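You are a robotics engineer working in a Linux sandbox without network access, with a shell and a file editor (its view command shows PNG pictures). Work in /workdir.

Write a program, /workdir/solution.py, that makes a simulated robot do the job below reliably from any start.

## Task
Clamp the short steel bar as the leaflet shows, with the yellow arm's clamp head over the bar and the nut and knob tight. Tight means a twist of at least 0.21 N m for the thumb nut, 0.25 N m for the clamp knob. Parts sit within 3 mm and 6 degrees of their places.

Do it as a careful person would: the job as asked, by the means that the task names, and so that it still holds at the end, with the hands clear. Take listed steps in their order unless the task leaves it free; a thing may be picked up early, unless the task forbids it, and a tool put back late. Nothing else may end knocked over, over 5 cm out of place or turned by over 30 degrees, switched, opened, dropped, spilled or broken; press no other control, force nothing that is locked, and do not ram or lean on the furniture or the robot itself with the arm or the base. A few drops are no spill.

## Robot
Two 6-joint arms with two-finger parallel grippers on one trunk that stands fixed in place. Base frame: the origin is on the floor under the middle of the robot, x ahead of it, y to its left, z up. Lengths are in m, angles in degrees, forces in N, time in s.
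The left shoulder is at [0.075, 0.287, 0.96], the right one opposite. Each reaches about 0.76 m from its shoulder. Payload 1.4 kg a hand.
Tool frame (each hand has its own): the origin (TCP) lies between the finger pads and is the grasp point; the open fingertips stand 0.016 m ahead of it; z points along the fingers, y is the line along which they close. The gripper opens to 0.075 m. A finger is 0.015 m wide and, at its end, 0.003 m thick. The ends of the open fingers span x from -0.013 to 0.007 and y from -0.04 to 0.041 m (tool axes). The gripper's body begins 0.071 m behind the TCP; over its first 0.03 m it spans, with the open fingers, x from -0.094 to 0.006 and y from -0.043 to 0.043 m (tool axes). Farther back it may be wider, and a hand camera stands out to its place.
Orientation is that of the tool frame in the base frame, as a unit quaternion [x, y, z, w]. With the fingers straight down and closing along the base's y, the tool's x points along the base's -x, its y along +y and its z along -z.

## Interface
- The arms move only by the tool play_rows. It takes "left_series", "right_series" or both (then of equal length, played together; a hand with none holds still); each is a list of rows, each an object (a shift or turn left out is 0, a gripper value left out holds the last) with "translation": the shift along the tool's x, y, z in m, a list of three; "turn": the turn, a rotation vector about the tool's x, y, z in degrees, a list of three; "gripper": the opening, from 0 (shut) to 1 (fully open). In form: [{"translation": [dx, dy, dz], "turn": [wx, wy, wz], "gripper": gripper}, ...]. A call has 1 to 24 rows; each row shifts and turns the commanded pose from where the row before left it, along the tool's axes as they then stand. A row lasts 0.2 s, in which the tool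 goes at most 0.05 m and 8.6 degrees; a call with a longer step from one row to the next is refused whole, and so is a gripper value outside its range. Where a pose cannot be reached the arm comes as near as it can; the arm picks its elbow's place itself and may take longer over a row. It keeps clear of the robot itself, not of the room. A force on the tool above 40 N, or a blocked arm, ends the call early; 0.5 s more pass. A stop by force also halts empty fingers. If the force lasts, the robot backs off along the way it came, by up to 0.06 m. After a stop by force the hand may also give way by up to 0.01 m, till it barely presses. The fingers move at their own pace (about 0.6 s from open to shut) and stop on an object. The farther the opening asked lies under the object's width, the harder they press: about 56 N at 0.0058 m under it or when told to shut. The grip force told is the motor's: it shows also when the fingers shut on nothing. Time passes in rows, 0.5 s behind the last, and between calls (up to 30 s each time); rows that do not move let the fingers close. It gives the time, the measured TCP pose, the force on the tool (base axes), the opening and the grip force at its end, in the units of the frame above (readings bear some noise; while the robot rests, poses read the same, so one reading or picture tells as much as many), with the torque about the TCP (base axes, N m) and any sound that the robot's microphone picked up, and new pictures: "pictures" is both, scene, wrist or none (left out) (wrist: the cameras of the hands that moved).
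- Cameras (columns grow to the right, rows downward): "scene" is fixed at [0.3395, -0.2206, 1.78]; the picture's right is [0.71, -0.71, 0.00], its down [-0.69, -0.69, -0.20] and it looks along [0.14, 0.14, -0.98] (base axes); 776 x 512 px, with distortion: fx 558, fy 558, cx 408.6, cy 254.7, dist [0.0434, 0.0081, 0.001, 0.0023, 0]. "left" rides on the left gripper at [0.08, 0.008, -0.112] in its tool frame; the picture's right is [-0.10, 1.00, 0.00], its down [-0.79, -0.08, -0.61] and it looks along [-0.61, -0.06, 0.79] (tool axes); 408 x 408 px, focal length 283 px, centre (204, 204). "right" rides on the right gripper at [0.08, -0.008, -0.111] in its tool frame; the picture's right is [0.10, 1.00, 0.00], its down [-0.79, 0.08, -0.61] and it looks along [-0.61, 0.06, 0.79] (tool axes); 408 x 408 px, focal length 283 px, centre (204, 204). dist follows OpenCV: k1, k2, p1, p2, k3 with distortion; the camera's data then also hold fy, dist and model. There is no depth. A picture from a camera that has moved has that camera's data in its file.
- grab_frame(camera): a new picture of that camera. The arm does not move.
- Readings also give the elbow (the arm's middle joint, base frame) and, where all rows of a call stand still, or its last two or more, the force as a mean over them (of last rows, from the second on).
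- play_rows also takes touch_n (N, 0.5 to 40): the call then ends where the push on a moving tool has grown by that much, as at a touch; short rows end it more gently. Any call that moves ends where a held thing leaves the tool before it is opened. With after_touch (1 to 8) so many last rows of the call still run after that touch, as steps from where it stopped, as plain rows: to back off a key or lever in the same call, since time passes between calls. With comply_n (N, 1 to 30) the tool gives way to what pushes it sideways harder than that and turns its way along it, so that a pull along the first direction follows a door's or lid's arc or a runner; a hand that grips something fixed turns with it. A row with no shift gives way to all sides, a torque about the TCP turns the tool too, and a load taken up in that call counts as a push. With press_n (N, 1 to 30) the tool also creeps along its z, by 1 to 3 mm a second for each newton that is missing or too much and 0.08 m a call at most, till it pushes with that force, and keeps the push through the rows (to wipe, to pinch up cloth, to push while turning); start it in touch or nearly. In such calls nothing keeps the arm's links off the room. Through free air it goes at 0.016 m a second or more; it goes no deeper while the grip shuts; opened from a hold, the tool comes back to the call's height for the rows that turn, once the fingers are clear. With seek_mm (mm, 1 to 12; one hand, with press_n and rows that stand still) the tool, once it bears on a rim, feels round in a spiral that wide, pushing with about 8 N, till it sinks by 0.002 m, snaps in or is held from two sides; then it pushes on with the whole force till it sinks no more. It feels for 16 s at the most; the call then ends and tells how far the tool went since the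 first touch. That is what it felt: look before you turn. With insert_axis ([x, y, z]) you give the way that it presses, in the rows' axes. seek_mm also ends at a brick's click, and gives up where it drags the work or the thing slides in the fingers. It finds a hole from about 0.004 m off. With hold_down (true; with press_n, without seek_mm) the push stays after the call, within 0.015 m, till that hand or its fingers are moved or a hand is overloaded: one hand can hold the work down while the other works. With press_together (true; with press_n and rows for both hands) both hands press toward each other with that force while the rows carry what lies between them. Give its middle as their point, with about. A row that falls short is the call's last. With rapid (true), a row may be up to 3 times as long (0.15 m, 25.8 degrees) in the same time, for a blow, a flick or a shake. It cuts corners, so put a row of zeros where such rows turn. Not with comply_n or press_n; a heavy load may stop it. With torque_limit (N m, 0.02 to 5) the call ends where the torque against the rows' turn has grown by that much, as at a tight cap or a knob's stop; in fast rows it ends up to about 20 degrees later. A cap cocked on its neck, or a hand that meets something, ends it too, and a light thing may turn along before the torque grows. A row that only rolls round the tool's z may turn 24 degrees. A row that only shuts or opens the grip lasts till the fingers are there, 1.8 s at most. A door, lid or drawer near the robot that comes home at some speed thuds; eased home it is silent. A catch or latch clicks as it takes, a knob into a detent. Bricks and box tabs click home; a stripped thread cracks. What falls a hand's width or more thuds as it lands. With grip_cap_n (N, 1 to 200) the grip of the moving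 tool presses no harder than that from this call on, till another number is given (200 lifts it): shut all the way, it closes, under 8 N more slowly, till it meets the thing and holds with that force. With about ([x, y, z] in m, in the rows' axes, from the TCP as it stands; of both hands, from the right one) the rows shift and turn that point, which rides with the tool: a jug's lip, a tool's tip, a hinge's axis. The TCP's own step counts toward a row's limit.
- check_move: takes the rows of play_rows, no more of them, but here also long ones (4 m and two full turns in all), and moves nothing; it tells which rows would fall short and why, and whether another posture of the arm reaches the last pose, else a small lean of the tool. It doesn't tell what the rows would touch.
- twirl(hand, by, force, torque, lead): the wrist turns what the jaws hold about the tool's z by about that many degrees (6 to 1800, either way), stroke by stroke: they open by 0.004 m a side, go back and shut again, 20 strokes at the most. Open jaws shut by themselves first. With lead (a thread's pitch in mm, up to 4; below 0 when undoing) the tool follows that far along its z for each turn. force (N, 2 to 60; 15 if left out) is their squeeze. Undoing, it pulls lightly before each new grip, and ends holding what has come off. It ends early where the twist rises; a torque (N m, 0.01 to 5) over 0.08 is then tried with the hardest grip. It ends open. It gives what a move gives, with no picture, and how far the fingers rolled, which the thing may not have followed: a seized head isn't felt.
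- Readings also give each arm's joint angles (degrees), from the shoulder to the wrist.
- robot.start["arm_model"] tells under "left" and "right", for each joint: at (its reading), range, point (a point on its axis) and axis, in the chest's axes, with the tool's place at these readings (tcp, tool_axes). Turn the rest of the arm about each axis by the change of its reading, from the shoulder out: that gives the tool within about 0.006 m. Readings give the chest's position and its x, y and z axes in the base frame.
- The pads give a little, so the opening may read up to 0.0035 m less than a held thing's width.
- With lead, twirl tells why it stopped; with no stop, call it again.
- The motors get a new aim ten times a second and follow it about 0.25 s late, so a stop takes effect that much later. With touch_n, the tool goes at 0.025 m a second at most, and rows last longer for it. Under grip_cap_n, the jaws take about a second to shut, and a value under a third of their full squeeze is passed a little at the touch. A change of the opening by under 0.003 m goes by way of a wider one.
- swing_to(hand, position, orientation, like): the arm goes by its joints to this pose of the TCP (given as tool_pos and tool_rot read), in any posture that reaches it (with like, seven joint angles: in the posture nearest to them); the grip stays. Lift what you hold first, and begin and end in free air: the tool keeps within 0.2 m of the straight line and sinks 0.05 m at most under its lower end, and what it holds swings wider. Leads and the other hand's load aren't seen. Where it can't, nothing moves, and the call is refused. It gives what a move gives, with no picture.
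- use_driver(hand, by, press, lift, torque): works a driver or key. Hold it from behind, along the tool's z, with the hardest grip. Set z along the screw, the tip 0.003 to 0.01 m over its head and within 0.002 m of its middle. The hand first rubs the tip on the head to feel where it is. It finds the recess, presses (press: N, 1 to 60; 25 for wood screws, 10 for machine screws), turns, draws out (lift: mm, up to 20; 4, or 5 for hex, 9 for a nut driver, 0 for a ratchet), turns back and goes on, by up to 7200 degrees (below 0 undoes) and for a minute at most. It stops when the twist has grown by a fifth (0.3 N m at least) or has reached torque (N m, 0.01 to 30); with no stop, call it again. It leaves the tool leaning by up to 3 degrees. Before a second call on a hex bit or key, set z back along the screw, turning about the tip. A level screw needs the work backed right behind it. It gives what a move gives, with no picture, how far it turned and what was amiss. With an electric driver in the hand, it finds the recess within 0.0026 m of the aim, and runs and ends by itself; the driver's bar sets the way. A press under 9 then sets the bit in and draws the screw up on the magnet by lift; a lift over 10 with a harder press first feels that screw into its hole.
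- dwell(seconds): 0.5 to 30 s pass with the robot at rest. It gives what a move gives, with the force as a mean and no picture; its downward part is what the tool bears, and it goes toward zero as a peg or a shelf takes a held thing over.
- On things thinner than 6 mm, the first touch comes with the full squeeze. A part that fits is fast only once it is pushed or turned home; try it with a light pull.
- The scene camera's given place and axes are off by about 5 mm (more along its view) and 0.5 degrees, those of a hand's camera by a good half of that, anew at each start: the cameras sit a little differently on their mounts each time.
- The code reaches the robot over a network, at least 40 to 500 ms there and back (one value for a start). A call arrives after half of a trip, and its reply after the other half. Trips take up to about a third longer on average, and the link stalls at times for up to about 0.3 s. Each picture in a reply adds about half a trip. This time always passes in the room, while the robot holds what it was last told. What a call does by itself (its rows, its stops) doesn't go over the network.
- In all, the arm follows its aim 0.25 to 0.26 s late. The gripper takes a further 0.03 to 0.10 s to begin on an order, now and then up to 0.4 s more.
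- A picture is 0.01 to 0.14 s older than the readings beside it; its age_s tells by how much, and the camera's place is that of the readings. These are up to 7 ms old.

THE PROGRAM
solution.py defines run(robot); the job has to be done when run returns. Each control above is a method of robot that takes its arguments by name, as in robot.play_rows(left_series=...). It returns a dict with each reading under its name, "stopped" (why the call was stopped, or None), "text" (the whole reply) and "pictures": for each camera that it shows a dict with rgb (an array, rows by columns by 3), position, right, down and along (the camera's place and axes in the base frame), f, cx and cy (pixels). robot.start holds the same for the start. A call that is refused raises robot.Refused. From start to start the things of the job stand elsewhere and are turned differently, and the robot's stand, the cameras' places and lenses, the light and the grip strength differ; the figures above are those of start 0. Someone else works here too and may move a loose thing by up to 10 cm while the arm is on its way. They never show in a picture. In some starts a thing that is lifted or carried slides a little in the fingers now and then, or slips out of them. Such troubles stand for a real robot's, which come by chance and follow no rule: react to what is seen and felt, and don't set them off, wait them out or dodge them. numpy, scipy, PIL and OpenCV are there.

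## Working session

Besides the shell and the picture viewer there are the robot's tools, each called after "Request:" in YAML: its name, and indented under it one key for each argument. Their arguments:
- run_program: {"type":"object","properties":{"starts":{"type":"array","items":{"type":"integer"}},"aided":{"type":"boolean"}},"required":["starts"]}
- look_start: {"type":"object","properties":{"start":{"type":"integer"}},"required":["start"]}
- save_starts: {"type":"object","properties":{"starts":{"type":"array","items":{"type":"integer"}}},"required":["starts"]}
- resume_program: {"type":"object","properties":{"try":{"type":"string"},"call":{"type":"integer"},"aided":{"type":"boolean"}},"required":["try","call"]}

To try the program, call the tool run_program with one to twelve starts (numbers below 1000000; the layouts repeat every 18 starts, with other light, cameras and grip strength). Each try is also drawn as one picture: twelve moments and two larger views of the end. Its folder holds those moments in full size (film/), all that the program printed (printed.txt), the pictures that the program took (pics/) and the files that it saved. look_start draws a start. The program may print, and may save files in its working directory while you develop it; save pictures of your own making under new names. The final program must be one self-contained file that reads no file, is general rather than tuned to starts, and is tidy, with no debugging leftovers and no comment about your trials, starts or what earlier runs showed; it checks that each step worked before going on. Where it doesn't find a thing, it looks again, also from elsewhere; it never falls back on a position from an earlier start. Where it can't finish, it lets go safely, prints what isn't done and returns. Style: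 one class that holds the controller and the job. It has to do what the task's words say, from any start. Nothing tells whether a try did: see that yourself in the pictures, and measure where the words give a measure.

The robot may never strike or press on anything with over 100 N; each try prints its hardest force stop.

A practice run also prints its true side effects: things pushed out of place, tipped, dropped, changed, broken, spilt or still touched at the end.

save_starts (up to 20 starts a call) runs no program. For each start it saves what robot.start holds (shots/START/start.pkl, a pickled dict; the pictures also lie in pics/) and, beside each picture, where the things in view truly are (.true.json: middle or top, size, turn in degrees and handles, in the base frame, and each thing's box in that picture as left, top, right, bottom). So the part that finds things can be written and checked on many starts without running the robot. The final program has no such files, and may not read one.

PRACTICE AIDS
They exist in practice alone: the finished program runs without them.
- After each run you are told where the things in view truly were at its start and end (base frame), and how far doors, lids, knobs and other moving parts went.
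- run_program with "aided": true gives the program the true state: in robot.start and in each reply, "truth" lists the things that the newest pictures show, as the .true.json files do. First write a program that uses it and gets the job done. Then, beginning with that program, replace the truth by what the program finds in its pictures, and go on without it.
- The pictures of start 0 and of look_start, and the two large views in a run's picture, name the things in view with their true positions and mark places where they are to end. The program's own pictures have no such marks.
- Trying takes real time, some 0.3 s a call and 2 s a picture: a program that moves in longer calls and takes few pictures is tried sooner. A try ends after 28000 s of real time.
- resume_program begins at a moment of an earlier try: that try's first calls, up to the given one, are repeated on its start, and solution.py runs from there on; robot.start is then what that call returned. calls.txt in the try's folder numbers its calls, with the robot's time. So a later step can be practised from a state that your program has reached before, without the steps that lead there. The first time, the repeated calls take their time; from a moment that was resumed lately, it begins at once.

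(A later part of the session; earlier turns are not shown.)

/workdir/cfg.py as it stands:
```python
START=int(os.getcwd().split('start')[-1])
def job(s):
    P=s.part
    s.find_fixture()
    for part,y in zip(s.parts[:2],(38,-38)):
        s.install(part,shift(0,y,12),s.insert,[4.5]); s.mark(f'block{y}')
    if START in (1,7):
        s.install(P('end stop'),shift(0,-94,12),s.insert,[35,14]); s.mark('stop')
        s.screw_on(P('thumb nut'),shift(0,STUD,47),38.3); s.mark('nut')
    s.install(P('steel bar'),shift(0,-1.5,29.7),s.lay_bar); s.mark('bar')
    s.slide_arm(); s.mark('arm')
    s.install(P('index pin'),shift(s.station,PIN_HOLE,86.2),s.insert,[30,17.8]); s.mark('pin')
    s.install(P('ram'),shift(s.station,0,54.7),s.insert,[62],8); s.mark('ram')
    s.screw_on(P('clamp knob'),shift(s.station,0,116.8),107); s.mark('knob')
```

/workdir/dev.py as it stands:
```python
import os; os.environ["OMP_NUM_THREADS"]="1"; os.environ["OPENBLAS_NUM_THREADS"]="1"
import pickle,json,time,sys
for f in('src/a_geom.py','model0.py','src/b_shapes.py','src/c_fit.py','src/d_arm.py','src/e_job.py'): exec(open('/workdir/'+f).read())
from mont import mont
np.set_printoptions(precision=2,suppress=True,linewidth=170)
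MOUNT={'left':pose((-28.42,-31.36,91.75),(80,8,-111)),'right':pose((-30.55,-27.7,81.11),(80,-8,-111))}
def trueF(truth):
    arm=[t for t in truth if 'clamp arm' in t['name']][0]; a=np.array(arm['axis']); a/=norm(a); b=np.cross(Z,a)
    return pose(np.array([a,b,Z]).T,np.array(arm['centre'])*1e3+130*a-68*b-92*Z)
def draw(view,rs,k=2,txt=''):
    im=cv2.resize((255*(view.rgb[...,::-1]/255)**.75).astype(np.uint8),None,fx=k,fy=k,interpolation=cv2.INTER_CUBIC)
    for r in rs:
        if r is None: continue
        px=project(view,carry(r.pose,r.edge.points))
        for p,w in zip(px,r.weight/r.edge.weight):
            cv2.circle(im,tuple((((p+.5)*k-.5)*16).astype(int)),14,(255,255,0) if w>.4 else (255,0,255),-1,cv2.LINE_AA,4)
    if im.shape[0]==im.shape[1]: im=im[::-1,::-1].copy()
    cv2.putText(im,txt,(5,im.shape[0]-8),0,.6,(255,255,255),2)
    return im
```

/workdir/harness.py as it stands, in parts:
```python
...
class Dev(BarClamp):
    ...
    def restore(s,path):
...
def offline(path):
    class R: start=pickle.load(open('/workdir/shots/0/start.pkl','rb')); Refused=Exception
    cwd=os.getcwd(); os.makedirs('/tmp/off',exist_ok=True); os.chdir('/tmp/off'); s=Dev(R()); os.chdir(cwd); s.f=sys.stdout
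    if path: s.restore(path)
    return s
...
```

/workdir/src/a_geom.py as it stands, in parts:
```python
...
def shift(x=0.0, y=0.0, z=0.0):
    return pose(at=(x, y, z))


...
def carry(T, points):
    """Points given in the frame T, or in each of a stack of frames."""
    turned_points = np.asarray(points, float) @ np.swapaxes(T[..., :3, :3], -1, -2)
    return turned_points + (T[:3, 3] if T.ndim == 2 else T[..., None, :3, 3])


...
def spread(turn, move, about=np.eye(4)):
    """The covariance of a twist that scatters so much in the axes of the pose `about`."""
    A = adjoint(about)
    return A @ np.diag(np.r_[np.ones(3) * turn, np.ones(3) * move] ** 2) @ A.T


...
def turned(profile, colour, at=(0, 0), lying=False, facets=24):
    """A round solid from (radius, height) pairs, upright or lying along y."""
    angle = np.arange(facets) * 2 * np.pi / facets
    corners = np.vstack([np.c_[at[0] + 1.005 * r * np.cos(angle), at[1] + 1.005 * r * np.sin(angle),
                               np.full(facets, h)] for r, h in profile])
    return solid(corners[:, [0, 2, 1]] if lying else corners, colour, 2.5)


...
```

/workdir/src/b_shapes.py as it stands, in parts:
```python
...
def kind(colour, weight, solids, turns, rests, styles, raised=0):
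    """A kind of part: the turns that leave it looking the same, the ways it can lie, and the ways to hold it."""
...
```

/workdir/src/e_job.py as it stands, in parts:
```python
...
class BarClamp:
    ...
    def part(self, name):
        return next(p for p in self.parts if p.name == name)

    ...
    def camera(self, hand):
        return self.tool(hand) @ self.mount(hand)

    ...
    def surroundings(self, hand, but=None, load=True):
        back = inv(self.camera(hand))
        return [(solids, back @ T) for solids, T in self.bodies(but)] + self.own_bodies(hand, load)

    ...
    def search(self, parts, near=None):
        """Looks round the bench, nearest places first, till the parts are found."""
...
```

```bash
cd /workdir && D=runs/031_start0 W=170 ./o "CHECKPOINT block-38" 150 | grep -v "fix fit\|head pan"
```

```text
runs/031_start0
=== CHECKPOINT block-38 call 78 clock 131.8 cpu 21
>install steel bar <0.0 -1.5 29.7 y0 t0> fn @78
 >search [steel bar] None @78
 >plan steel bar <0.0 -1.5 29.7 y0 t0> 0 @78
 <plan move(right lean20 w25 cost1.5 to<0.0 -1.5 29.7 y180 t0> direct) 0.2s
 >pick steel bar move(right lean20 w25 cost1.5 to<0.0 -1.5 29.7 y180 t0> direct) @78
  travel @79 right <-244.5 5.5 72.2 y-90 t20> True
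    = steel bar <-244.6 9.5 7.7 y0 t0> sh0.51 cov0.86 sc0.00 true [-244.6   10.    20. ] y0 t4 err [-0.  -0.5  0.2]
  settle True @82 [ 0.  -2.3  0.2]
    = steel bar <-244.8 9.3 7.7 y0 t0> sh0.44 cov0.80 sc0.00 true [-244.6   10.    20. ] y0 t4 err [-0.3 -0.7  0.2]
  settle True @86 [ 0.7 -0.7 -0.4]
    = steel bar <-244.7 9.2 7.7 y0 t0> sh0.39 cov0.76 sc0.00 true [-244.6   10.    20. ] y0 t4 err [-0.1 -0.8  0.2]
  settle True @87 [ 0.6 -0.7 -0.3]
   load <-244.4 7.9 50.2 y-180 t0> inhand [-0.3  0.   0.1 -0.5 -0.8  0.3] w24.4 true [-244.6    8.6   61. ] y0 t5 err [ 0.2 -0.6  1.7]
 <pick True 4.4s
 >lay_bar right <0.0 -1.5 29.7 y180 t0> @89
  >bring right <0.0 2.5 59.7 y180 t0> @89
   travel @90 right <-0.5 -2.3 79.0 y-90 t20> True
    load <3.1 1.4 59.5 y180 t0> inhand [-0.2  0.1 -0.  -0.5 -0.7  0.5] w24.4 true [ 2.9  1.5 71. ] y-1 t4 err [ 0.1 -0.   1. ]
  >poise right <0.0 2.5 33.7 y180 t0> 1 @90
   settle True @94 [ 0.7 -1.3 -0. ]
    load <1.2 0.0 32.9 y180 t1> inhand [-0.1  0.1 -0.  -0.5 -0.5  0.6] w24.4 true [ 0.8  0.8 45. ] y0 t4 err [ 0.3 -0.7  0.4]
   settle True @99 [-0.   0.1 -1. ]
  >poise right <0.0 -1.5 32.7 y180 t0> @99
   settle True @100 [-0.5  1.3 -0.9]
    load <-0.4 -0.6 31.6 y-180 t0> inhand [ 0.1  0.1  0.  -0.5 -0.4  0.7] w24.4 true [-0.6 -0.6 43. ] y0 t4 err [ 0.2 -0.   1.1]
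   settle True @103 [ 0.2  0.6 -1.4]
  >bear right <0.0 -1.5 29.7 y180 t0> @103
    load <0.2 -1.2 30.8 y-180 t0> inhand [ 0.4  0.1  0.  -0.5 -0.4  0.7] w24.4 true [ 0.1 -1.3 43. ] y0 t4 err [0.1 0.1 0.3]
 <lay_bar None 3.8s
 >release right @105
  >let_go right 43 @105
   = steel bar <0.4 -0.7 29.7 y-180 t0> sh0.61 cov0.94 sc0.00 true [ 0.1 -1.3 43. ] y0 t4 err [ 0.2  0.6 -0.8]
<install None 9.2s
=== CHECKPOINT bar call 108 clock 180.5 cpu 30
>slide_arm @108
 >reach right <-130.2 49.7 98.2 y-90 t30> 45 @108
  travel @109 right <-130.2 49.7 143.2 y-90 t30> True
  settle True @110 [-0.2  0.4  2.3]
 gauge @112 [-130.2    0.     0. ] -> [-131.1    0.     0. ]  [-130.00]
 settle True @114 [1.2 0.5 1.7]
 gauge @117 [-14.5   0.    0. ] -> [-14.3   0.    0. ]  [-14.50]
 gauge @119 [-13.5   0.    0. ] -> [-13.2   0.    0. ]  [-13.50]
 gauge @121 [-12.9   0.    0. ] -> [-12.5   0.    0. ]  [-12.60]
 gauge @123 [-12.4   0.    0. ] -> [-12.2   0.    0. ]  [-12.30]
 gauge @125 [-12.1   0.    0. ] -> [-11.9   0.    0. ]  [-12.10]
 gauge @127 [-9.1  0.   0. ] -> [-8.7  0.   0. ]  [-8.90]
 gauge @129 [-3.7  0.   0. ] -> [-3.2  0.   0. ]  [-3.20]
 gauge @131 [-3.  0.  0.] -> [-2.5  0.   0. ]  [-2.60]
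 gauge @133 [-2.4  0.   0. ] -> [-2.1  0.   0. ]  [-2.00]
 gauge @135 [-1.9  0.   0. ] -> [-1.8  0.   0. ]  [-1.80]
 gauge @137 [-1.7  0.   0. ] -> [-1.6  0.   0. ]  [-1.50]
 gauge @139 [-1.5  0.   0. ] -> [-0.9  0.   0. ]  [-1.00]
 gauge @141 [-0.8  0.   0. ] -> [-0.8  0.   0. ]  [-0.90]
 gauge @143 [-0.7  0.   0. ] -> [-0.7  0.   0. ]  [-0.80]
 >let_go right 45 @143
 gauge @146 [-0.7  0.   0. ] -> [-0.3  0.   0. ]  [-0.70]
<slide_arm None 22.1s
=== CHECKPOINT arm call 146 clock 238.8 cpu 52
>install index pin <-0.3 115.2 86.2 y0 t0> fn [30,17.80] @146
 >search [index pin] None @146
  >look_at [-310    0    0] 340 skip=0 @146
   travel @147 right <-288.8 -94.9 191.3 y-73 t20> True
  <look_at right 0.8s
  >look_at [200   0   0] 340 skip=0 @147
   travel @148 right <117.9 -99.3 171.6 y-126 t30> True
     = holder <186.1 1.1 0.0 y0 t0> sh0.76 cov0.87 sc2.56 
     = clamp knob <300.2 -93.2 0.0 y0 t0> sh0.54 cov0.96 sc2.50 true [297.1 -94.6  14. ] y-32 t0 err [ 3.1  1.4 -0.3]
     = ram <216.3 1.6 0.0 y0 t0> sh0.38 cov0.42 sc0.00 true [215.1   0.1  36. ] y0 t0 err [1.3 1.4 0. ]
     = index pin <155.9 1.2 2.0 y0 t0> sh0.61 cov0.90 sc0.00 true [155.   -0.6  27. ] y0 t0 err [1.  1.8 0. ]
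     = thumb nut <190.7 -102.0 0.0 y0 t0> sh0.53 cov0.87 sc2.30 true [ 189.6 -103.1    8. ] y35 t0 err [ 1.1  1.1 -0.5]
  <look_at right 1.4s
 >plan index pin <-0.3 115.2 86.2 y0 t0> 0 @148
 <plan move(right lean48 w22 cost4.9 to<-0.3 115.2 86.2 y170 t0> direct) 0.2s
 >pick index pin move(right lean48 w22 cost4.9 to<-0.3 115.2 86.2 y170 t0> direct) @148
  travel @149 right <152.5 -4.9 94.2 y-120 t48> True
    = index pin <155.2 0.0 2.0 y0 t0> sh0.57 cov0.89 sc0.00 true [155.   -0.6  27. ] y0 t0 err [0.2 0.6 0. ]
  settle True @150 [-0.2  1.6  2.9]
    = index pin <155.8 1.5 2.0 y0 t0> sh0.58 cov0.89 sc0.00 true [155.   -0.6  27. ] y0 t0 err [0.9 2.1 0. ]
  settle True @156 [-0.2  1.2  0.8]
    = index pin <155.5 0.3 2.0 y0 t0> sh0.49 cov0.89 sc0.00 true [155.   -0.6  27. ] y0 t0 err [0.6 0.9 0. ]
  settle True @158 [-0.5  0.9 -0.8]
   load <156.5 3.2 43.1 y150 t3> inhand [ 2.8  0.3 -0.  -0.4 -1.5  1.1] w20.7 true [155.    0.8  68. ] y0 t0 err [2.1 3.6 0.1]
 <pick True 3.3s
 >insert right <-0.3 115.2 86.2 y170 t0> [30,17.80] @160
  >bring right <-0.3 115.2 138.2 y170 t0> @160
   travel @161 right <-2.3 104.7 183.9 y-100 t51> True
    load <3.6 115.2 139.9 y170 t1> inhand [ 2.4  0.3 -0.  -0.4 -1.8  1.2] w20.7 true [  2.9 111.8 165. ] y20 t3 err [ 0.5  3.  -0.1]
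  >sink right <-0.3 115.2 86.2 y170 t0> 30 @161
   >poise right <-0.3 115.2 119.2 y170 t0> @161
    settle True @162 [ 1.4  0.1 -0.4]
     load <1.3 114.6 117.8 y170 t0> inhand [ 2.   0.2 -0.  -0.4 -2.1  1.2] w20.7 true [  0.8 111.1 143. ] y20 t2 err [ 0.5  3.3 -0.2]
    settle True @167 [-0.   0.5 -0.6]
  >sink right <-0.3 115.2 86.2 y170 t0> 17.80 @168
   >poise right <-0.3 115.2 107.0 y170 t0> @168
    settle False @177 [-0.6  2.1  1.4]
     load <-0.9 116.9 107.3 y170 t0> inhand [ 1.9  0.2 -0.  -0.4 -2.2  1.3] w20.7 true [ -1.3 113.3 132. ] y20 t2 err [0.5 3.5 0.3]
    settle False @186 [0.2 1.8 3.2]
  >bear right <-0.3 115.2 86.2 y170 t0> @187
    load <0.3 118.9 86.3 y170 t1> inhand [ 1.7  0.2 -0.  -0.4 -2.3  1.2] w20.9 true [ -0.6 115.4 111. ] y20 t3 err [0.8 3.3 0.3]
 >release right @189
  >let_go right 40 @189
   = index pin <-0.4 113.8 86.2 y170 t0> sh0.41 cov0.82 sc0.00 true [ -0.6 114.  111. ] y20 t0 err [ 0.2 -0.2  0.2]
<install None 9.4s
=== CHECKPOINT pin call 192 clock 311.5 cpu 62
>install ram <-0.3 0.0 54.7 y0 t0> fn [62] 8 @192
 >search [ram] None @192
 >plan ram <-0.3 0.0 54.7 y0 t0> 0 @192
 <plan move(right lean40 w14 cost4.1 to<-0.3 0.0 54.7 y180 t0> direct) 0.3s
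 >pick ram move(right lean40 w14 cost4.1 to<-0.3 0.0 54.7 y180 t0> direct) @192
  travel @193 right <212.3 -3.3 116.2 y-130 t40> True
   sight_fixture False @193 0.0s
    = ram <214.9 1.5 0.0 y0 t0> sh0.39 cov0.35 sc0.00 true [215.1   0.1  36. ] y0 t0 err [-0.2  1.4  0. ]
```

```bash
cd /workdir && D=runs/031_start0 W=170 ./o "travel @193" 75 | grep -v "fix fit\|head pan" | head -60; D=runs/031_start7 ./m 2 0.6 60 62
```

```text
runs/031_start0
  travel @193 right <212.3 -3.3 116.2 y-130 t40> True
   sight_fixture False @193 0.0s
    = ram <214.9 1.5 0.0 y0 t0> sh0.39 cov0.35 sc0.00 true [215.1   0.1  36. ] y0 t0 err [-0.2  1.4  0. ]
  settle True @194 [-0.1 -0.7  2.6]
  sight_fixture False @195 0.1s
    = ram <214.7 1.2 0.0 y0 t0> sh0.39 cov0.43 sc0.00 true [215.1   0.1  36. ] y0 t0 err [-0.4  1.   0. ]
  settle True @204 [-0.8  0.3 -1.3]
  sight_fixture False @205 0.1s
    = ram <215.6 0.1 0.0 y0 t0> sh0.40 cov0.56 sc0.00 true [215.1   0.1  36. ] y0 t0 err [ 0.5 -0.1  0. ]
  settle True @209 [-1.2  0.7 -0.3]
   load <215.3 0.6 42.0 y140 t0> inhand [-0.4  0.2 -0.  -0.7  0.1 -0.8] w13.1 true [215.1   0.1  77. ] y0 t1 err [0.1 0.7 1. ]
 <pick True 2.5s
 >insert right <-0.3 0.0 54.7 y180 t0> [62] 8 @211
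  >bring right <-0.3 0.0 138.7 y180 t0> @211
   travel @212 right <-0.7 -5.7 210.7 y-90 t40> True
    load <1.7 -4.5 134.3 y179 t1> inhand [-0.1  0.1 -0.  -0.5  0.4 -0.3] w12.9 true [  1.5  -4.1 170. ] y39 t1 err [0.4 0.3 0.3]
  >sink right <-0.3 0.0 54.7 y180 t0> 62 @212
   >poise right <-0.3 0.0 119.7 y180 t0> @212
    settle True @216 [-0.3 -0.3 -1. ]
     load <0.2 -1.4 118.7 y-180 t0> inhand [ 0.2 -0.  -0.  -0.5  0.8 -0.2] w12.9 true [  0.1  -1.3 154. ] y39 t0 err [0.1 0.2 0.7]
    settle True @221 [-0.2  0.1 -1.1]
  >bear right <-0.3 0.0 62.7 y180 t0> @222
    load <-0.1 0.4 61.5 y180 t0> inhand [ 0.  -0.  -0.  -0.5  0.6 -0.2] w12.9 true [-0.6  0.8 97. ] y39 t0 err [ 0.4 -0.4  0.5]
 >release right @224
  >let_go right 32 @224
 track ram False @227 0.3s
 >search [ram] None @227
 >plan ram <-0.3 0.0 54.7 y0 t0> 0 @227
 <plan move(right lean30 w14 cost3.0 to<-0.3 0.0 54.7 y180 t0> direct) 0.4s
 >pick ram move(right lean30 w14 cost3.0 to<-0.3 0.0 54.7 y180 t0> direct) @227
  travel @228 right <-0.3 -5.3 171.9 y-90 t30> True
  track ram False @228 0.3s
 <pick False 1.3s
 >search [ram] [-0.3  0.   0. ] @229
  >look_at [-0.3  0.   0. ] 340 skip=0 @229
   travel @230 right <-37.4 -89.9 191.3 y-108 t20> True
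  <look_at right 0.8s
  >look_at [-60   0   0] 340 skip=0 @230
   travel @231 right <-86.7 -93.5 191.3 y-101 t20> True
  <look_at right 1.0s
  >look_at [ -60 -110    0] 340 skip=0 @231
   travel @232 right <-83.2 -168.3 205.2 y-104 t10> True
  <look_at right 1.0s
  >look_at [-60 120   0] 340 skip=0 @232
   travel @233 right <-88.2 -5.8 171.6 y-99 t30> True
  <look_at right 0.9s
  >look_at [200   0   0] 340 skip=0 @233
   travel @234 right <117.8 -99.3 171.6 y-126 t30> True
  <look_at right 0.8s
  >look_at [ 200 -110    0] 340 skip=0 @234
   travel @235 right <127.9 -175.2 191.3 y-133 t20> True
  <look_at right 0.6s
  >look_at [200 120   0] 340 skip=0 @235
   travel @236 right <114.1 -11.0 146.6 y-120 t40> True
  <look_at right 0.8s
  >look_at [-310    0    0] 340 skip=0 @236
   travel @237 right <-289.0 -94.9 191.3 y-73 t20> True
  <look_at right 0.6s
  >look_at [-310 -110    0] 340 skip=0 @237
```

View /workdir/v/a.png

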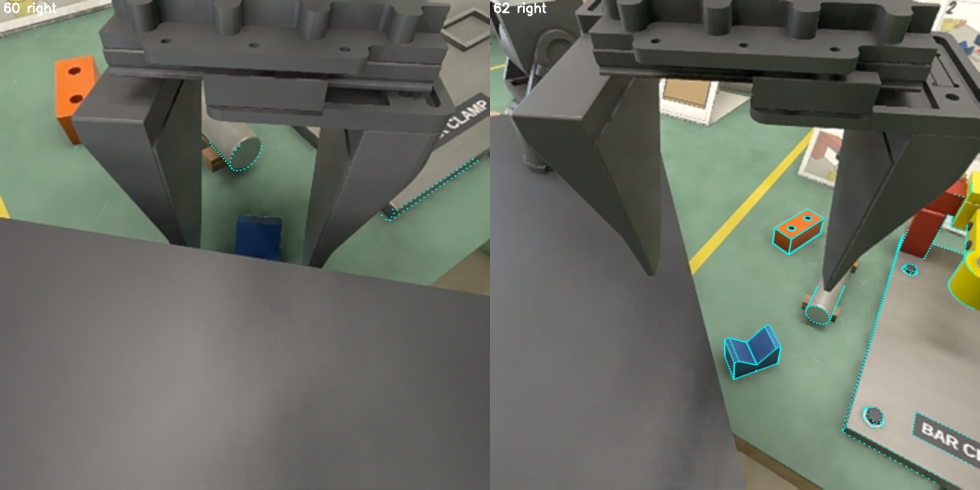

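```bash
cd /workdir && R=runs/031_start0/ck; ls $R | tr '\n' ' ' | cut -c 400-1200; python3 zoom.py pin 4 55 $R/v0157r.pkl $R/v0160r.pkl $R/v0163r.pkl; cp v/a.png v/b.png; python3 zoom.py 0,0,120 4 55 $R/v0223r.pkl $R/v0227r.pkl $R/v0228r.pkl;  python3 -c "
import cv2,numpy as np
cv2.imwrite('v/a.png',np.vstack([cv2.imread('v/b.png'),cv2.imread('v/a.png')]))"
```

```text
0112r.pkl v0117r.pkl v0119r.pkl v0121r.pkl v0123r.pkl v0125r.pkl v0127r.pkl v0129r.pkl v0131r.pkl v0133r.pkl v0135r.pkl v0137r.pkl v0139r.pkl v0141r.pkl v0143r.pkl v0146r.pkl v0147r.pkl v0148r.pkl v0149r.pkl v0151r.pkl v0157r.pkl v0160r.pkl v0161r.pkl v0163r.pkl v0178r.pkl v0189r.pkl v0192r.pkl v0193r.pkl v0195r.pkl v0205r.pkl v0211r.pkl v0212r.pkl v0217r.pkl v0224r.pkl v0227r.pkl v0228r.pkl v0230r.pkl v0231r.pkl v0232r.pkl v0233r.pkl v0234r.pkl v0235r.pkl v0236r.pkl v0237r.pkl v0238r.pkl v0240l.pkl v0241l.pkl v0242l.pkl v0243l.pkl v0245r.pkl v0246r.pkl v0247r.pkl v0248r.pkl v0249r.pkl v0250r.pkl v0252l.pkl Traceback (most recent call last):
  File "/workdir/zoom.py", line 18, in <module>
    s.restore(f); h=[h for h in s.hands if h.view is not None][0]
    ~~~~~~~~~^^^
  File "/workdir/harness.py", line 102, in restore
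    d=pickle.load(open(path,'rb'))
                  ~~~~^^^^^^^^^^^
FileNotFoundError: [Errno 2] No such file or directory: 'runs/031_start0/ck/v0223r.pkl'
```

```bash
cd /workdir && R=runs/031_start0/ck; python3 zoom.py 0,0,120 4 55 $R/v0217r.pkl $R/v0224r.pkl $R/v0227r.pkl;  python3 -c "
import cv2,numpy as np
cv2.imwrite('v/a.png',np.vstack([cv2.imread('v/b.png')[:440],cv2.imread('v/a.png')]))"
```

```text
(no output)
```

View /workdir/v/a.png

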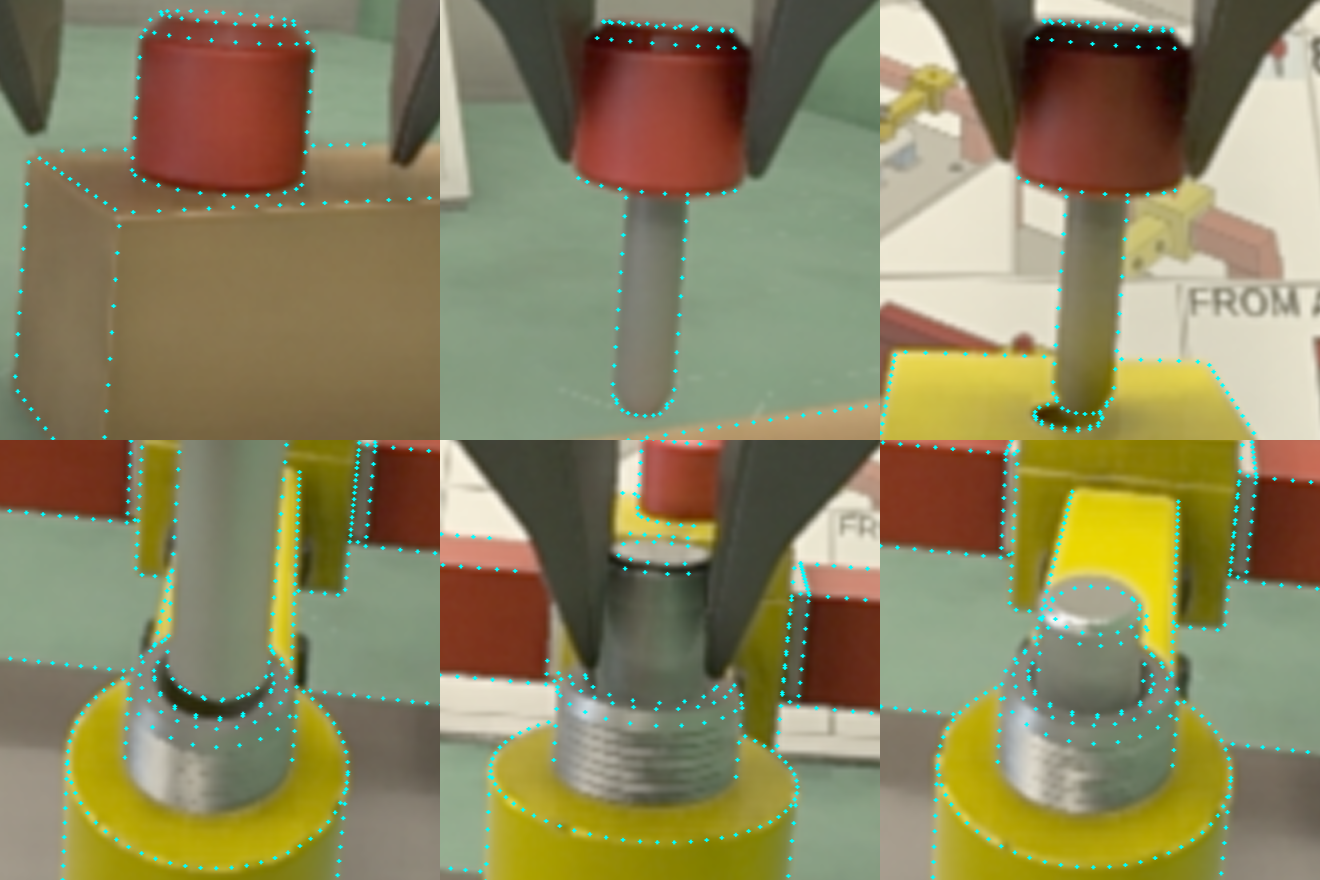

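```bash
cd /workdir && D=runs/031_start6 W=150 ./o "CHECKPOINT bar" 60 | grep "gauge\|load\|= index\|plan move" | cut -c1-170 | awk 'NR<4||NR>13'; grep -A12 "^# 11[5-9] " runs/031_start0/replies.txt | grep "right_wrist_force\|^#" | cut -c1-80; D=runs/031_start8 W=170 ./o "CHECKPOINT block38" 70 | grep -v "fix fit\|head pan"
```

```text
 gauge @114 [-130.2    0.     0. ] -> [-131.1    0.     0. ]  [-130.00]
 gauge @119 [-18.1   0.    0. ] -> [-19.4   0.    0. ]  [-19.40]
 gauge @121 [-17.2   0.    0. ] -> [-17.3   0.    0. ]  [-17.20]
 gauge @143 [-13.8   0.    0. ] -> [-13.4   0.    0. ]  [-13.60]
 gauge @145 [-13.2   0.    0. ] -> [-13.2   0.    0. ]  [-13.30]
 gauge @148 [-13.2   0.    0. ] -> [-12.6   0.    0. ]  [-13.20]
     = index pin <156.2 0.8 2.0 y0 t0> sh0.60 cov0.91 sc0.00 true [155.    0.8  27. ] y0 t0 err [1.2 0.  0. ]
# 115 play_rows {"right_series": [{"gripper": 0.0}], "pictures": "none"} 
# 116 play_rows {"right_series": [{"turn": [-0.33018714043617753, 0.041113785784
right_wrist_force: [-15.6, -3.8, 0.8]
# 118 play_rows {"right_series": [{"turn": [0.33365730185702697, -0.322961009888
right_wrist_force: [-3.5, 2.9, 3.0]
runs/031_start8
=== CHECKPOINT block38 call 71 clock 138.0 cpu 35
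>install vee block <0.0 -38.0 12.0 y0 t0> fn [4.50] @71
 >search [vee block] None @71
 >plan vee block <0.0 -38.0 12.0 y0 t0> 0 @71
 <plan move(right lean20 w25 cost4.7 to<0.0 -38.0 12.0 y0 t0> direct) 0.2s
 >pick vee block move(right lean20 w25 cost4.7 to<0.0 -38.0 12.0 y0 t0> direct) @71
  travel @72 right <-239.7 -113.7 65.0 y-1 t20> True
   sight_fixture False @72 0.1s
    = vee block <-258.9 -114.9 0.0 y-1 t0> sh0.70 cov0.98 sc0.00 true [-258.  -112.3   15. ] y-1 t0 err [-1.  -2.5  0.2]
  settle True @73 [ 2.  -0.3  2.3]
    = vee block <-259.5 -113.4 0.0 y-1 t0> sh0.71 cov0.96 sc0.00 true [-258.  -112.3   15. ] y-1 t0 err [-1.6 -1.1  0.2]
  settle True @77 [0.3 0.8 0.6]
    = vee block <-259.5 -113.4 0.0 y-1 t0> sh0.62 cov0.93 sc0.00 true [-258.  -112.3   15. ] y-1 t0 err [-1.5 -1.   0.2]
  settle True @78 [0.4 0.1 0.1]
   load <-259.2 -115.1 41.3 y179 t0> inhand [-0.1 -0.2  0.2  0.7 -0.4  0.3] w25.0 true [-258.  -113.7   55. ] y-1 t0 err [-1.2 -1.3  1.5]
 <pick True 3.3s
 >insert right <0.0 -38.0 12.0 y0 t0> [4.50] @80
  >bring right <0.0 -38.0 38.5 y0 t0> @80
   travel @82 right <-18.8 -37.6 58.3 y180 t20> True
    load <-0.4 -37.8 35.7 y0 t1> inhand [-0.   0.4  0.2  0.4 -0.4  0.3] w25.0 true [ -2.  -37.4  51. ] y-180 t1 err [ 1.7 -0.5 -0.1]
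  >sink right <0.0 -38.0 12.0 y0 t0> 4.50 @82
   >poise right <0.0 -38.0 19.5 y0 t0> @82
    settle True @83 [ 0.3 -1.3 -1.2]
     load <0.2 -39.6 17.3 y0 t1> inhand [-0.   0.7  0.2  0.2 -0.4  0.3] w25.0 true [ -0.6 -38.8  33. ] y-180 t1 err [ 0.9 -0.9 -0.5]
    settle True @88 [ 0.3 -0.1  0.9]
   >poise right <0.0 -38.0 19.5 y0 t0> @99
    settle True @99 [ 0.4 -1.1 -0.8]
     load <0.1 -38.9 17.8 y0 t0> inhand [ 0.1  0.7  0.2 -0.1 -0.4  0.5] w25.0 true [ -1.3 -38.1  33. ] y-180 t1 err [ 1.4 -0.7 -0. ]
    settle True @103 [ 0.1 -0.6 -1.4]
   >poise right <0.0 -38.0 19.5 y0 t0> @114
    settle True @115 [-0.5 -1.3 -1.1]
     load <-0.1 -39.6 17.0 y0 t0> inhand [ 0.1  0.9  0.3  0.1 -0.3  0.5] w25.0 true [ -1.3 -39.5  32. ] y-180 t1 err [ 1.3 -0.1  0.2]
    settle True @118 [ 0.3 -0.  -1.2]
   >poise right <0.0 -38.0 19.5 y0 t0> @129
    settle True @131 [-0.2 -0.3  0.9]
     load <-0.3 -38.0 20.1 y-0 t0> inhand [ 0.1  0.8  0.3 -0.1 -0.4  0.5] w25.0 true [ -0.6 -37.4  35. ] y-180 t1 err [ 0.3 -0.7  0.3]
    settle True @132 [-0.3 -0.1  0.6]
Traceback (most recent call last):
  File "/workdir/harness.py", line 144, in run
    try: g['job'](s)
         ~~~~~~~~^^^
  File "<string>", line 6, in job
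  File "/workdir/harness.py", line 117, in g
    try: r=f(s,*a,**k)
           ~^^^^^^^^^^
  File "<string>", line 787, in install
  File "/workdir/harness.py", line 117, in g
    try: r=f(s,*a,**k)
           ~^^^^^^^^^^
  File "<string>", line 661, in insert
  File "/workdir/harness.py", line 117, in g
    try: r=f(s,*a,**k)
           ~^^^^^^^^^^
  File "<string>", line 642, in sink
dev.Stuck: the vee block does not go in

=== CHECKPOINT end call 143 clock 242.9 cpu 44
```

```bash
cd /workdir && python3 - <<'EOF'
import re,json
t=open('runs/031_start8/replies.txt').read().split('\n# ')
for b in t:
    n=b.split()[0]
    if n.isdigit() and 88<=int(n)<=99 or n.isdigit() and 132<=int(n)<=143:
        g=lambda k: re.search(k+r': (\[.*?\])',b).group(1)
        try: print(n,g('right_tool_pos'),g('right_wrist_force'),g('right_moment'))
        except Exception as e: print(n,'-')
EOF
grep "^# 116 " -A25 runs/031_start0/replies.txt | cut -c1-200 | grep -v left_ | head -16; R=runs/031_start8/ck; python3 zoom.py 0,-38,20 4 80 $R/v0084r.pkl $R/v0131r.pkl 2>&1 | tail -1; ls $R | grep v01[0-4] | tr '\n' ' '
```

```text
88 [0.4877, -0.013, 0.7784] [7.0, 5.2, -1.5] [-0.01, 0.1, -0.03]
89 [0.4873, -0.0131, 0.7733] [-1.4, -1.2, 2.2] [0.01, 0.06, -0.03]
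90 [0.4892, -0.0132, 0.7744] [0.8, 0.6, 1.0] [0.06, -0.01, -0.05]
91 [0.487, -0.0123, 0.7735] [-3.1, -2.0, 0.5] [-0.05, 0.04, 0.01]
92 [0.4876, -0.014, 0.7733] [-0.9, -0.5, 1.9] [-0.01, 0.0, -0.03]
93 [0.4889, -0.0144, 0.773] [-10.2, -7.7, 2.4] [0.06, -0.05, -0.05]
94 [0.4872, -0.0122, 0.7738] [9.2, 7.0, 0.9] [-0.04, 0.12, 0.05]
95 [0.4882, -0.0145, 0.7739] [-3.7, -3.4, 0.1] [0.06, 0.01, -0.01]
96 [0.4876, -0.0123, 0.7735] [-3.4, -2.4, 1.9] [0.07, -0.05, -0.01]
97 [0.4868, -0.0123, 0.7732] [-1.0, -0.7, 1.1] [-0.05, 0.04, 0.03]
98 [0.4891, -0.0144, 0.7737] [2.9, 3.0, 2.9] [0.05, 0.04, -0.05]
99 [0.4879, -0.0146, 0.7767] [-4.1, -3.3, -4.0] [0.04, -0.01, 0.01]
133 [0.4881, -0.0132, 0.7735] [1.6, 1.4, 2.4] [-0.02, 0.13, -0.03]
134 [0.4882, -0.0139, 0.7731] [-11.6, -7.1, 1.1] [0.06, -0.02, -0.03]
135 [0.4869, -0.0123, 0.7733] [-10.2, -9.0, 0.5] [0.01, -0.04, 0.0]
136 [0.4886, -0.0145, 0.7734] [-3.0, -1.0, 0.6] [0.03, -0.04, -0.08]
137 [0.4878, -0.0126, 0.7737] [3.6, 2.5, 2.1] [0.05, 0.07, 0.02]
138 [0.4872, -0.013, 0.7735] [-4.6, -3.7, 0.8] [0.02, 0.03, 0.0]
139 [0.4886, -0.0143, 0.7733] [-1.2, 0.5, 2.7] [0.04, -0.03, 0.0]
140 [0.4872, -0.0118, 0.7735] [-5.8, -5.1, 0.5] [0.07, -0.02, 0.01]
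141 [0.4883, -0.0142, 0.7737] [6.8, 5.4, 1.5] [-0.05, 0.08, -0.07]
142 [0.4886, -0.014, 0.7732] [-8.5, -6.7, 1.9] [0.06, -0.07, -0.05]
143 [0.4877, -0.0141, 0.7772] [1.4, 1.7, -2.7] [0.04, 0.05, -0.05]
# 116 play_rows {"right_series": [{"turn": [-0.33018714043617753, 0.04111378578485872, -0.002050441512332511], "translation": [-0.0019596533325984067, -0.007825445237249038, -0.0014279979075346888]}, 
 clock: 197.2
right_tool_pos: [0.5527, -0.0168, 0.8448]
right_tool_rot: [-0.372, 0.887, 0.096, 0.254]
right_wrist_force: [-15.6, -3.8, 0.8]
right_moment: [-0.17, -0.5, -0.35]
right_width: 0.0241
right_grip_force: 55.4
right_joint angles: [28.8, 53.9, 0.0, 59.5, 35.9, 82.4, -14.7]
right_elbow: [0.2646, -0.1872, 1.1148]
right joints allow a turn about the tool's z of: [130.0, -100.0]
chest position: [0.0, -0.0001, 0.9601]
chest axes: [[1.0, 0.0, 0.0001], [0.0, 1.0, 0.0], [-0.0001, 0.0, 1.0]]
# 118 play_rows {"right_series": [{"turn": [0.33365730185702697, -0.3229610098881413, 0.2124975196691519], "translation": [-0.002397643527374896, 0.0031060324046186167, -0.002773454851270003]}, {"turn
 clock: 199.9
FileNotFoundError: [Errno 2] No such file or directory: 'runs/031_start8/ck/v0131r.pkl'
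v0100r.pkl v0116r.pkl v0132r.pkl 
```

```bash
cd /workdir && R=runs/031_start8/ck; python3 zoom.py 0,-38,20 4 85 $R/v0084r.pkl $R/v0132r.pkl 2>&1 | tail -1
```

```text
(no output)
```

View /workdir/v/a.png

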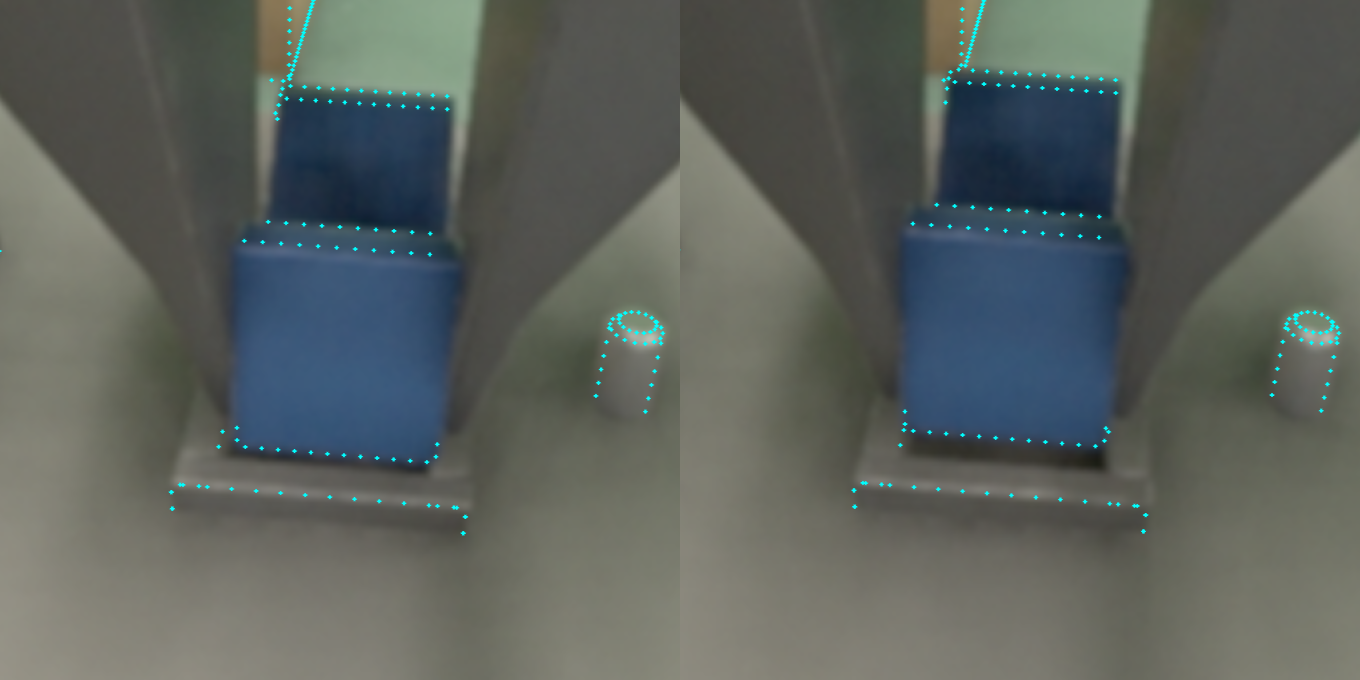

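```bash
cd /workdir && grep -l "seek_mm" runs/*/out.txt runs/*/printed.txt 2>/dev/null; grep -h -B2 -A3 "seek_mm" runs/*/out.txt | cut -c1-330 | head -40
```

```text
runs/017_start0/out.txt
runs/020_start0/out.txt
 settle False @51 [ 0.1 -1.4 -2. ]
=== CHECKPOINT over call 51 clock 84.6 cpu 5
>press right 8 seek_mm=3 @51
 #52 play_rows {'press_n': 8, 'insert_axis': [0.4919971352719602, 0.0017288332678500082, 0.8705951010772555], 'seek_mm': 3} <-0.3 32.7 35.0 y-90 t31> F [-7.1 -5.8 10.2] w44.6  the right tool went since the first touch: [-0.0003, -0.0002, 0.0001]
 fix fit(0.66 125) tool moved [ 0.8 -0.3  1.4]
 load <0.5 40.3 11.8 y180 t1> inhand [ 0.3  0.1 -0.2  0.2 -2.1 -0.6] w44.6 true [ 0.1 38.3 27. ] y0 t1 err [ 0.3  1.8 -0.4]
=== CHECKPOINT end call 52 clock 103.6 cpu 6
--
  load <-0.6 38.3 18.6 y180 t0> inhand [ 0.3 -0.1 -0.4  0.4 -3.7 -1. ] w45.0 true [-0.6 36.2 34. ] y0 t1 err [ 0.   2.2 -0.6]
 settle True @23 [-0.3 -0.3 -0.6]
>press right 6 seek_mm=4 @23
 #24 play_rows {'press_n': 6, 'insert_axis': [0.5054404910636051, 0.002327858042205149, 0.8628583261870497], 'seek_mm': 4} <2.1 30.6 36.0 y-91 t31> F [0.8 1.2 7.7] w45.0  the right tool went since the first touch: [-0.0008, -0.0006, -0.0035]
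RESULT [0,2] <1.6 39.9 10.9 y179 t1> true [ 0.8 37.6 28. ] y-1 t2 err [ 0.9  2.2 -2.3]
 #25 swing_to  <1.0 30.6 36.8 y-91 t31> F [2.8 2.4 0.8] w45.0  
>bring right <2.0 40.0 20.0 y180 t0> rise=15 @25
--
  load <2.8 38.0 21.0 y180 t0> inhand [ 0.5  0.1 -0.6  0.3 -3.4 -0.9] w45.0 true [ 2.2 36.2 36. ] y0 t1 err [ 0.5  1.8 -0.2]
 settle True @32 [-0.4  0.2 -0.4]
>press right 6 seek_mm=4 @32
 #33 play_rows {'press_n': 6, 'insert_axis': [0.5058194457734017, -0.0013546302732567708, 0.8626383096375396], 'seek_mm': 4} <3.6 35.7 37.1 y-85 t42> F [-4.4 -1.5  8.5] w45.0  the right tool went since the first touch: [-0.0007, 0.0006, -0.0012]
RESULT [2,2] <4.5 49.3 14.3 y-179 t12> true [ 3.6 46.1 33. ] y2 t13 err [-0.1  0.4 -4.2]
 #34 swing_to  <3.5 37.9 40.3 y-85 t42> F [-2.3 -0.5 -0.1] w45.0  
>bring right <-2.0 40.0 20.0 y180 t0> rise=15 @34
--
  load <-1.0 38.3 20.2 y180 t0> inhand [ 0.6  0.1 -0.7  0.3 -3.3 -0.8] w45.0 true [-1.3 36.9 35. ] y0 t1 err [0.3 1.5 0. ]
 settle True @44 [ 0.3  0.4 -0.3]
>press right 6 seek_mm=4 @44
 #45 play_rows {'press_n': 6, 'insert_axis': [0.5089840289645574, -0.003996790636901939, 0.8607666837904518], 'seek_mm': 4} <0.2 32.0 35.8 y-90 t29> F [ 2.3 -1.2  8.2] w45.0  the right tool went since the first touch: [0.0006, -0.0011, -0.0044]
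RESULT [-2,2] <0.0 40.3 10.7 y179 t1> true [ 0.1 38.3 27. ] y0 t0 err [-0.2  2.4 -1.5]
 #46 swing_to  <0.3 31.6 37.0 y-90 t29> F [3.2 1.  0.9] w45.0  
>bring right <0.0 42.0 20.0 y180 t0> rise=15 @46
--
  load <-0.1 40.2 20.5 y-180 t0> inhand [ 0.4  0.1 -0.7  0.3 -3.3 -0.7] w45.0 true [ 0.1 38.3 36. ] y1 t1 err [-0.2  1.9 -0.7]
 settle True @54 [0.1 0.3 0.5]
>press right 6 seek_mm=4 @54
 #55 play_rows {'press_n': 6, 'insert_axis': [0.5042473343496036, -0.0014367013674344074, 0.863558082407026], 'seek_mm': 4} <3.3 36.8 37.7 y-87 t39> F [-8.1 -0.5  8. ] w45.0  the right tool went since the first touch: [-0.0002, 0.0003, -0.0007]
RESULT [0,4] <1.9 49.2 14.5 y-177 t9> true [ 0.8 47.5 32. ] y4 t10 err [ 1.5 -0.6 -2.9]
 #56 swing_to  <2.3 38.7 40.4 y-87 t40> F [-4.  -1.8  1.2] w45.0  
>bring right <0.0 38.0 20.0 y180 t0> rise=15 @56
--
```

```bash
cd /workdir && cat > t15.py <<'EOF'
from harness import *
import glob
s=offline(None); s.log=lambda *a:None
def pin(r,z0,cb,rs,top=50,ct=2):
    return [turned([(r-cb,z0),(r,z0+cb+.01),(r,top-ct),(r-ct,top)],"cherry"), turned([(rs-1,0),(rs,1.5),(rs,31)],"steel",facets=16)]
V={'now':pin(10.8,30,0.01,4),'c1':pin(10.8,30,1,4),'c1 r11':pin(11,30,1,4),'c1 s3.8':pin(10.8,30,1,3.8),'c1 r10.6 s3.8':pin(10.6,30,1,3.8),'top49.5':pin(10.8,30,1,3.8,49.5,1.5)}
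for f in sorted(glob.glob('runs/031_start[06]/ck/v*.pkl')):
    s.restore(f); h=[h for h in s.hands if h.view is not None][0]
    p=s.part('index pin')
    t=[t for t in s.truth if t['name']=='index pin']
    if not t: continue
    tc=carry(inv(s.F),np.array(t[0]['centre'])*1e3)
    held=h.held and h.held.part is p
    if not held and p.pose is None: continue
    cam=s.camera(h); d=tc-cam[:3,3]
    if norm(d)>230: continue
    W=shift(*(tc-25*Z)); o=f'{f[9:15]} {f[-9:-4]} held{int(bool(held))} t{t[0]["tilt"]} d{norm(d):.0f} '
    oth=s.surroundings(h,None if held else (p.kind.solids,p.pose),load=False)
    for k,so in V.items():
        r=fit(h.view,so,inv(cam)@W,spread((1,1,.01),4,shift(z=25)),oth,cam[2,:3],0)
        o+=f'| {(carry(cam@r.pose,25*Z)-tc)@d/norm(d):5.1f} {r.share:.2f}' if r else '| -'
    print(o)
print(list(V))
EOF
python3 t15.py
```

```text
start0 0149r held0 t0 d163 |   1.2 0.57|   2.0 0.64|   2.7 0.57|   2.0 0.64|   0.8 0.65|   2.0 0.62
start0 0151r held0 t0 d151 |   1.8 0.58|   0.9 0.56|   2.6 0.53|   0.9 0.56|  -0.7 0.56|   1.1 0.53
start0 0157r held0 t0 d145 |   0.4 0.51|   0.2 0.49|   2.7 0.57|   0.2 0.49|  -0.3 0.49|   1.5 0.50
start0 0160r held1 t0 d145 |   3.7 0.51|   3.2 0.50|   3.3 0.51|   2.6 0.49|   2.5 0.48|   1.3 0.48
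start0 0161r held1 t3 d146 |   2.9 0.29|   2.6 0.30|   2.7 0.29|   1.9 0.30|   1.8 0.29|   0.2 0.28
start0 0163r held1 t2 d146 |   2.7 0.28|  17.9 0.34|  17.9 0.33|  17.5 0.30|  17.8 0.32|  14.5 0.31
start0 0178r held1 t2 d146 |   9.2 0.30|  18.8 0.34|  19.2 0.33|  18.5 0.32|  18.2 0.33|  -2.7 0.27
start0 0189r held0 t3 d146 |   1.4 0.30|   0.8 0.32|   0.8 0.34|   0.8 0.32|   0.8 0.38|   0.7 0.33
start0 0192r held0 t0 d159 |   1.6 0.41|   1.7 0.48|   3.1 0.47|   1.7 0.48|   0.6 0.48|   1.5 0.47
start0 0242l held0 t0 d228 | -| -| -| -| -| -
start6 0151r held0 t0 d167 |   0.2 0.58|   0.9 0.65|   2.5 0.62|   0.9 0.65|  -0.8 0.65|   1.1 0.64
start6 0154r held0 t0 d154 |   1.2 0.60|  -0.8 0.55|   0.7 0.52|  -0.8 0.55|  -2.2 0.57|   0.2 0.51
start6 0159r held0 t0 d148 |   1.3 0.54|   0.1 0.52|   1.4 0.52|   0.1 0.52|  -1.3 0.49|  -0.2 0.50
start6 0161r held1 t1 d149 |   1.3 0.52|   0.6 0.50|   0.7 0.50|  -0.0 0.50|  -0.2 0.50|  -1.5 0.47
start6 0162r held1 t1 d147 |   2.9 0.38|   2.0 0.36|   2.2 0.37|   1.2 0.37|   0.5 0.36|  -2.0 0.35
start6 0169r held1 t1 d147 |   1.5 0.33|   1.5 0.32|   1.2 0.32|   1.0 0.33|  -2.8 0.33|  -0.0 0.34
start6 0181r held1 t2 d147 |   0.1 0.34|  -2.1 0.34|  -1.6 0.36|  -2.7 0.35|  -3.0 0.35|  -4.7 0.37
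start6 0205r held1 t2 d147 |   0.4 0.34|  -1.8 0.33|  -1.0 0.34|  -2.5 0.34|  -3.2 0.35|  -5.3 0.34
start6 0226r held1 t2 d147 |   0.7 0.34|  -1.1 0.36|  -1.0 0.36|  -2.0 0.35|  -2.7 0.36|  -4.0 0.36
start6 0244r held1 t3 d147 |   1.1 0.31|  -1.6 0.32|  -2.0 0.32|  -2.5 0.33|  -0.7 0.32|  -6.0 0.31
['now', 'c1', 'c1 r11', 'c1 s3.8', 'c1 r10.6 s3.8', 'top49.5']
```

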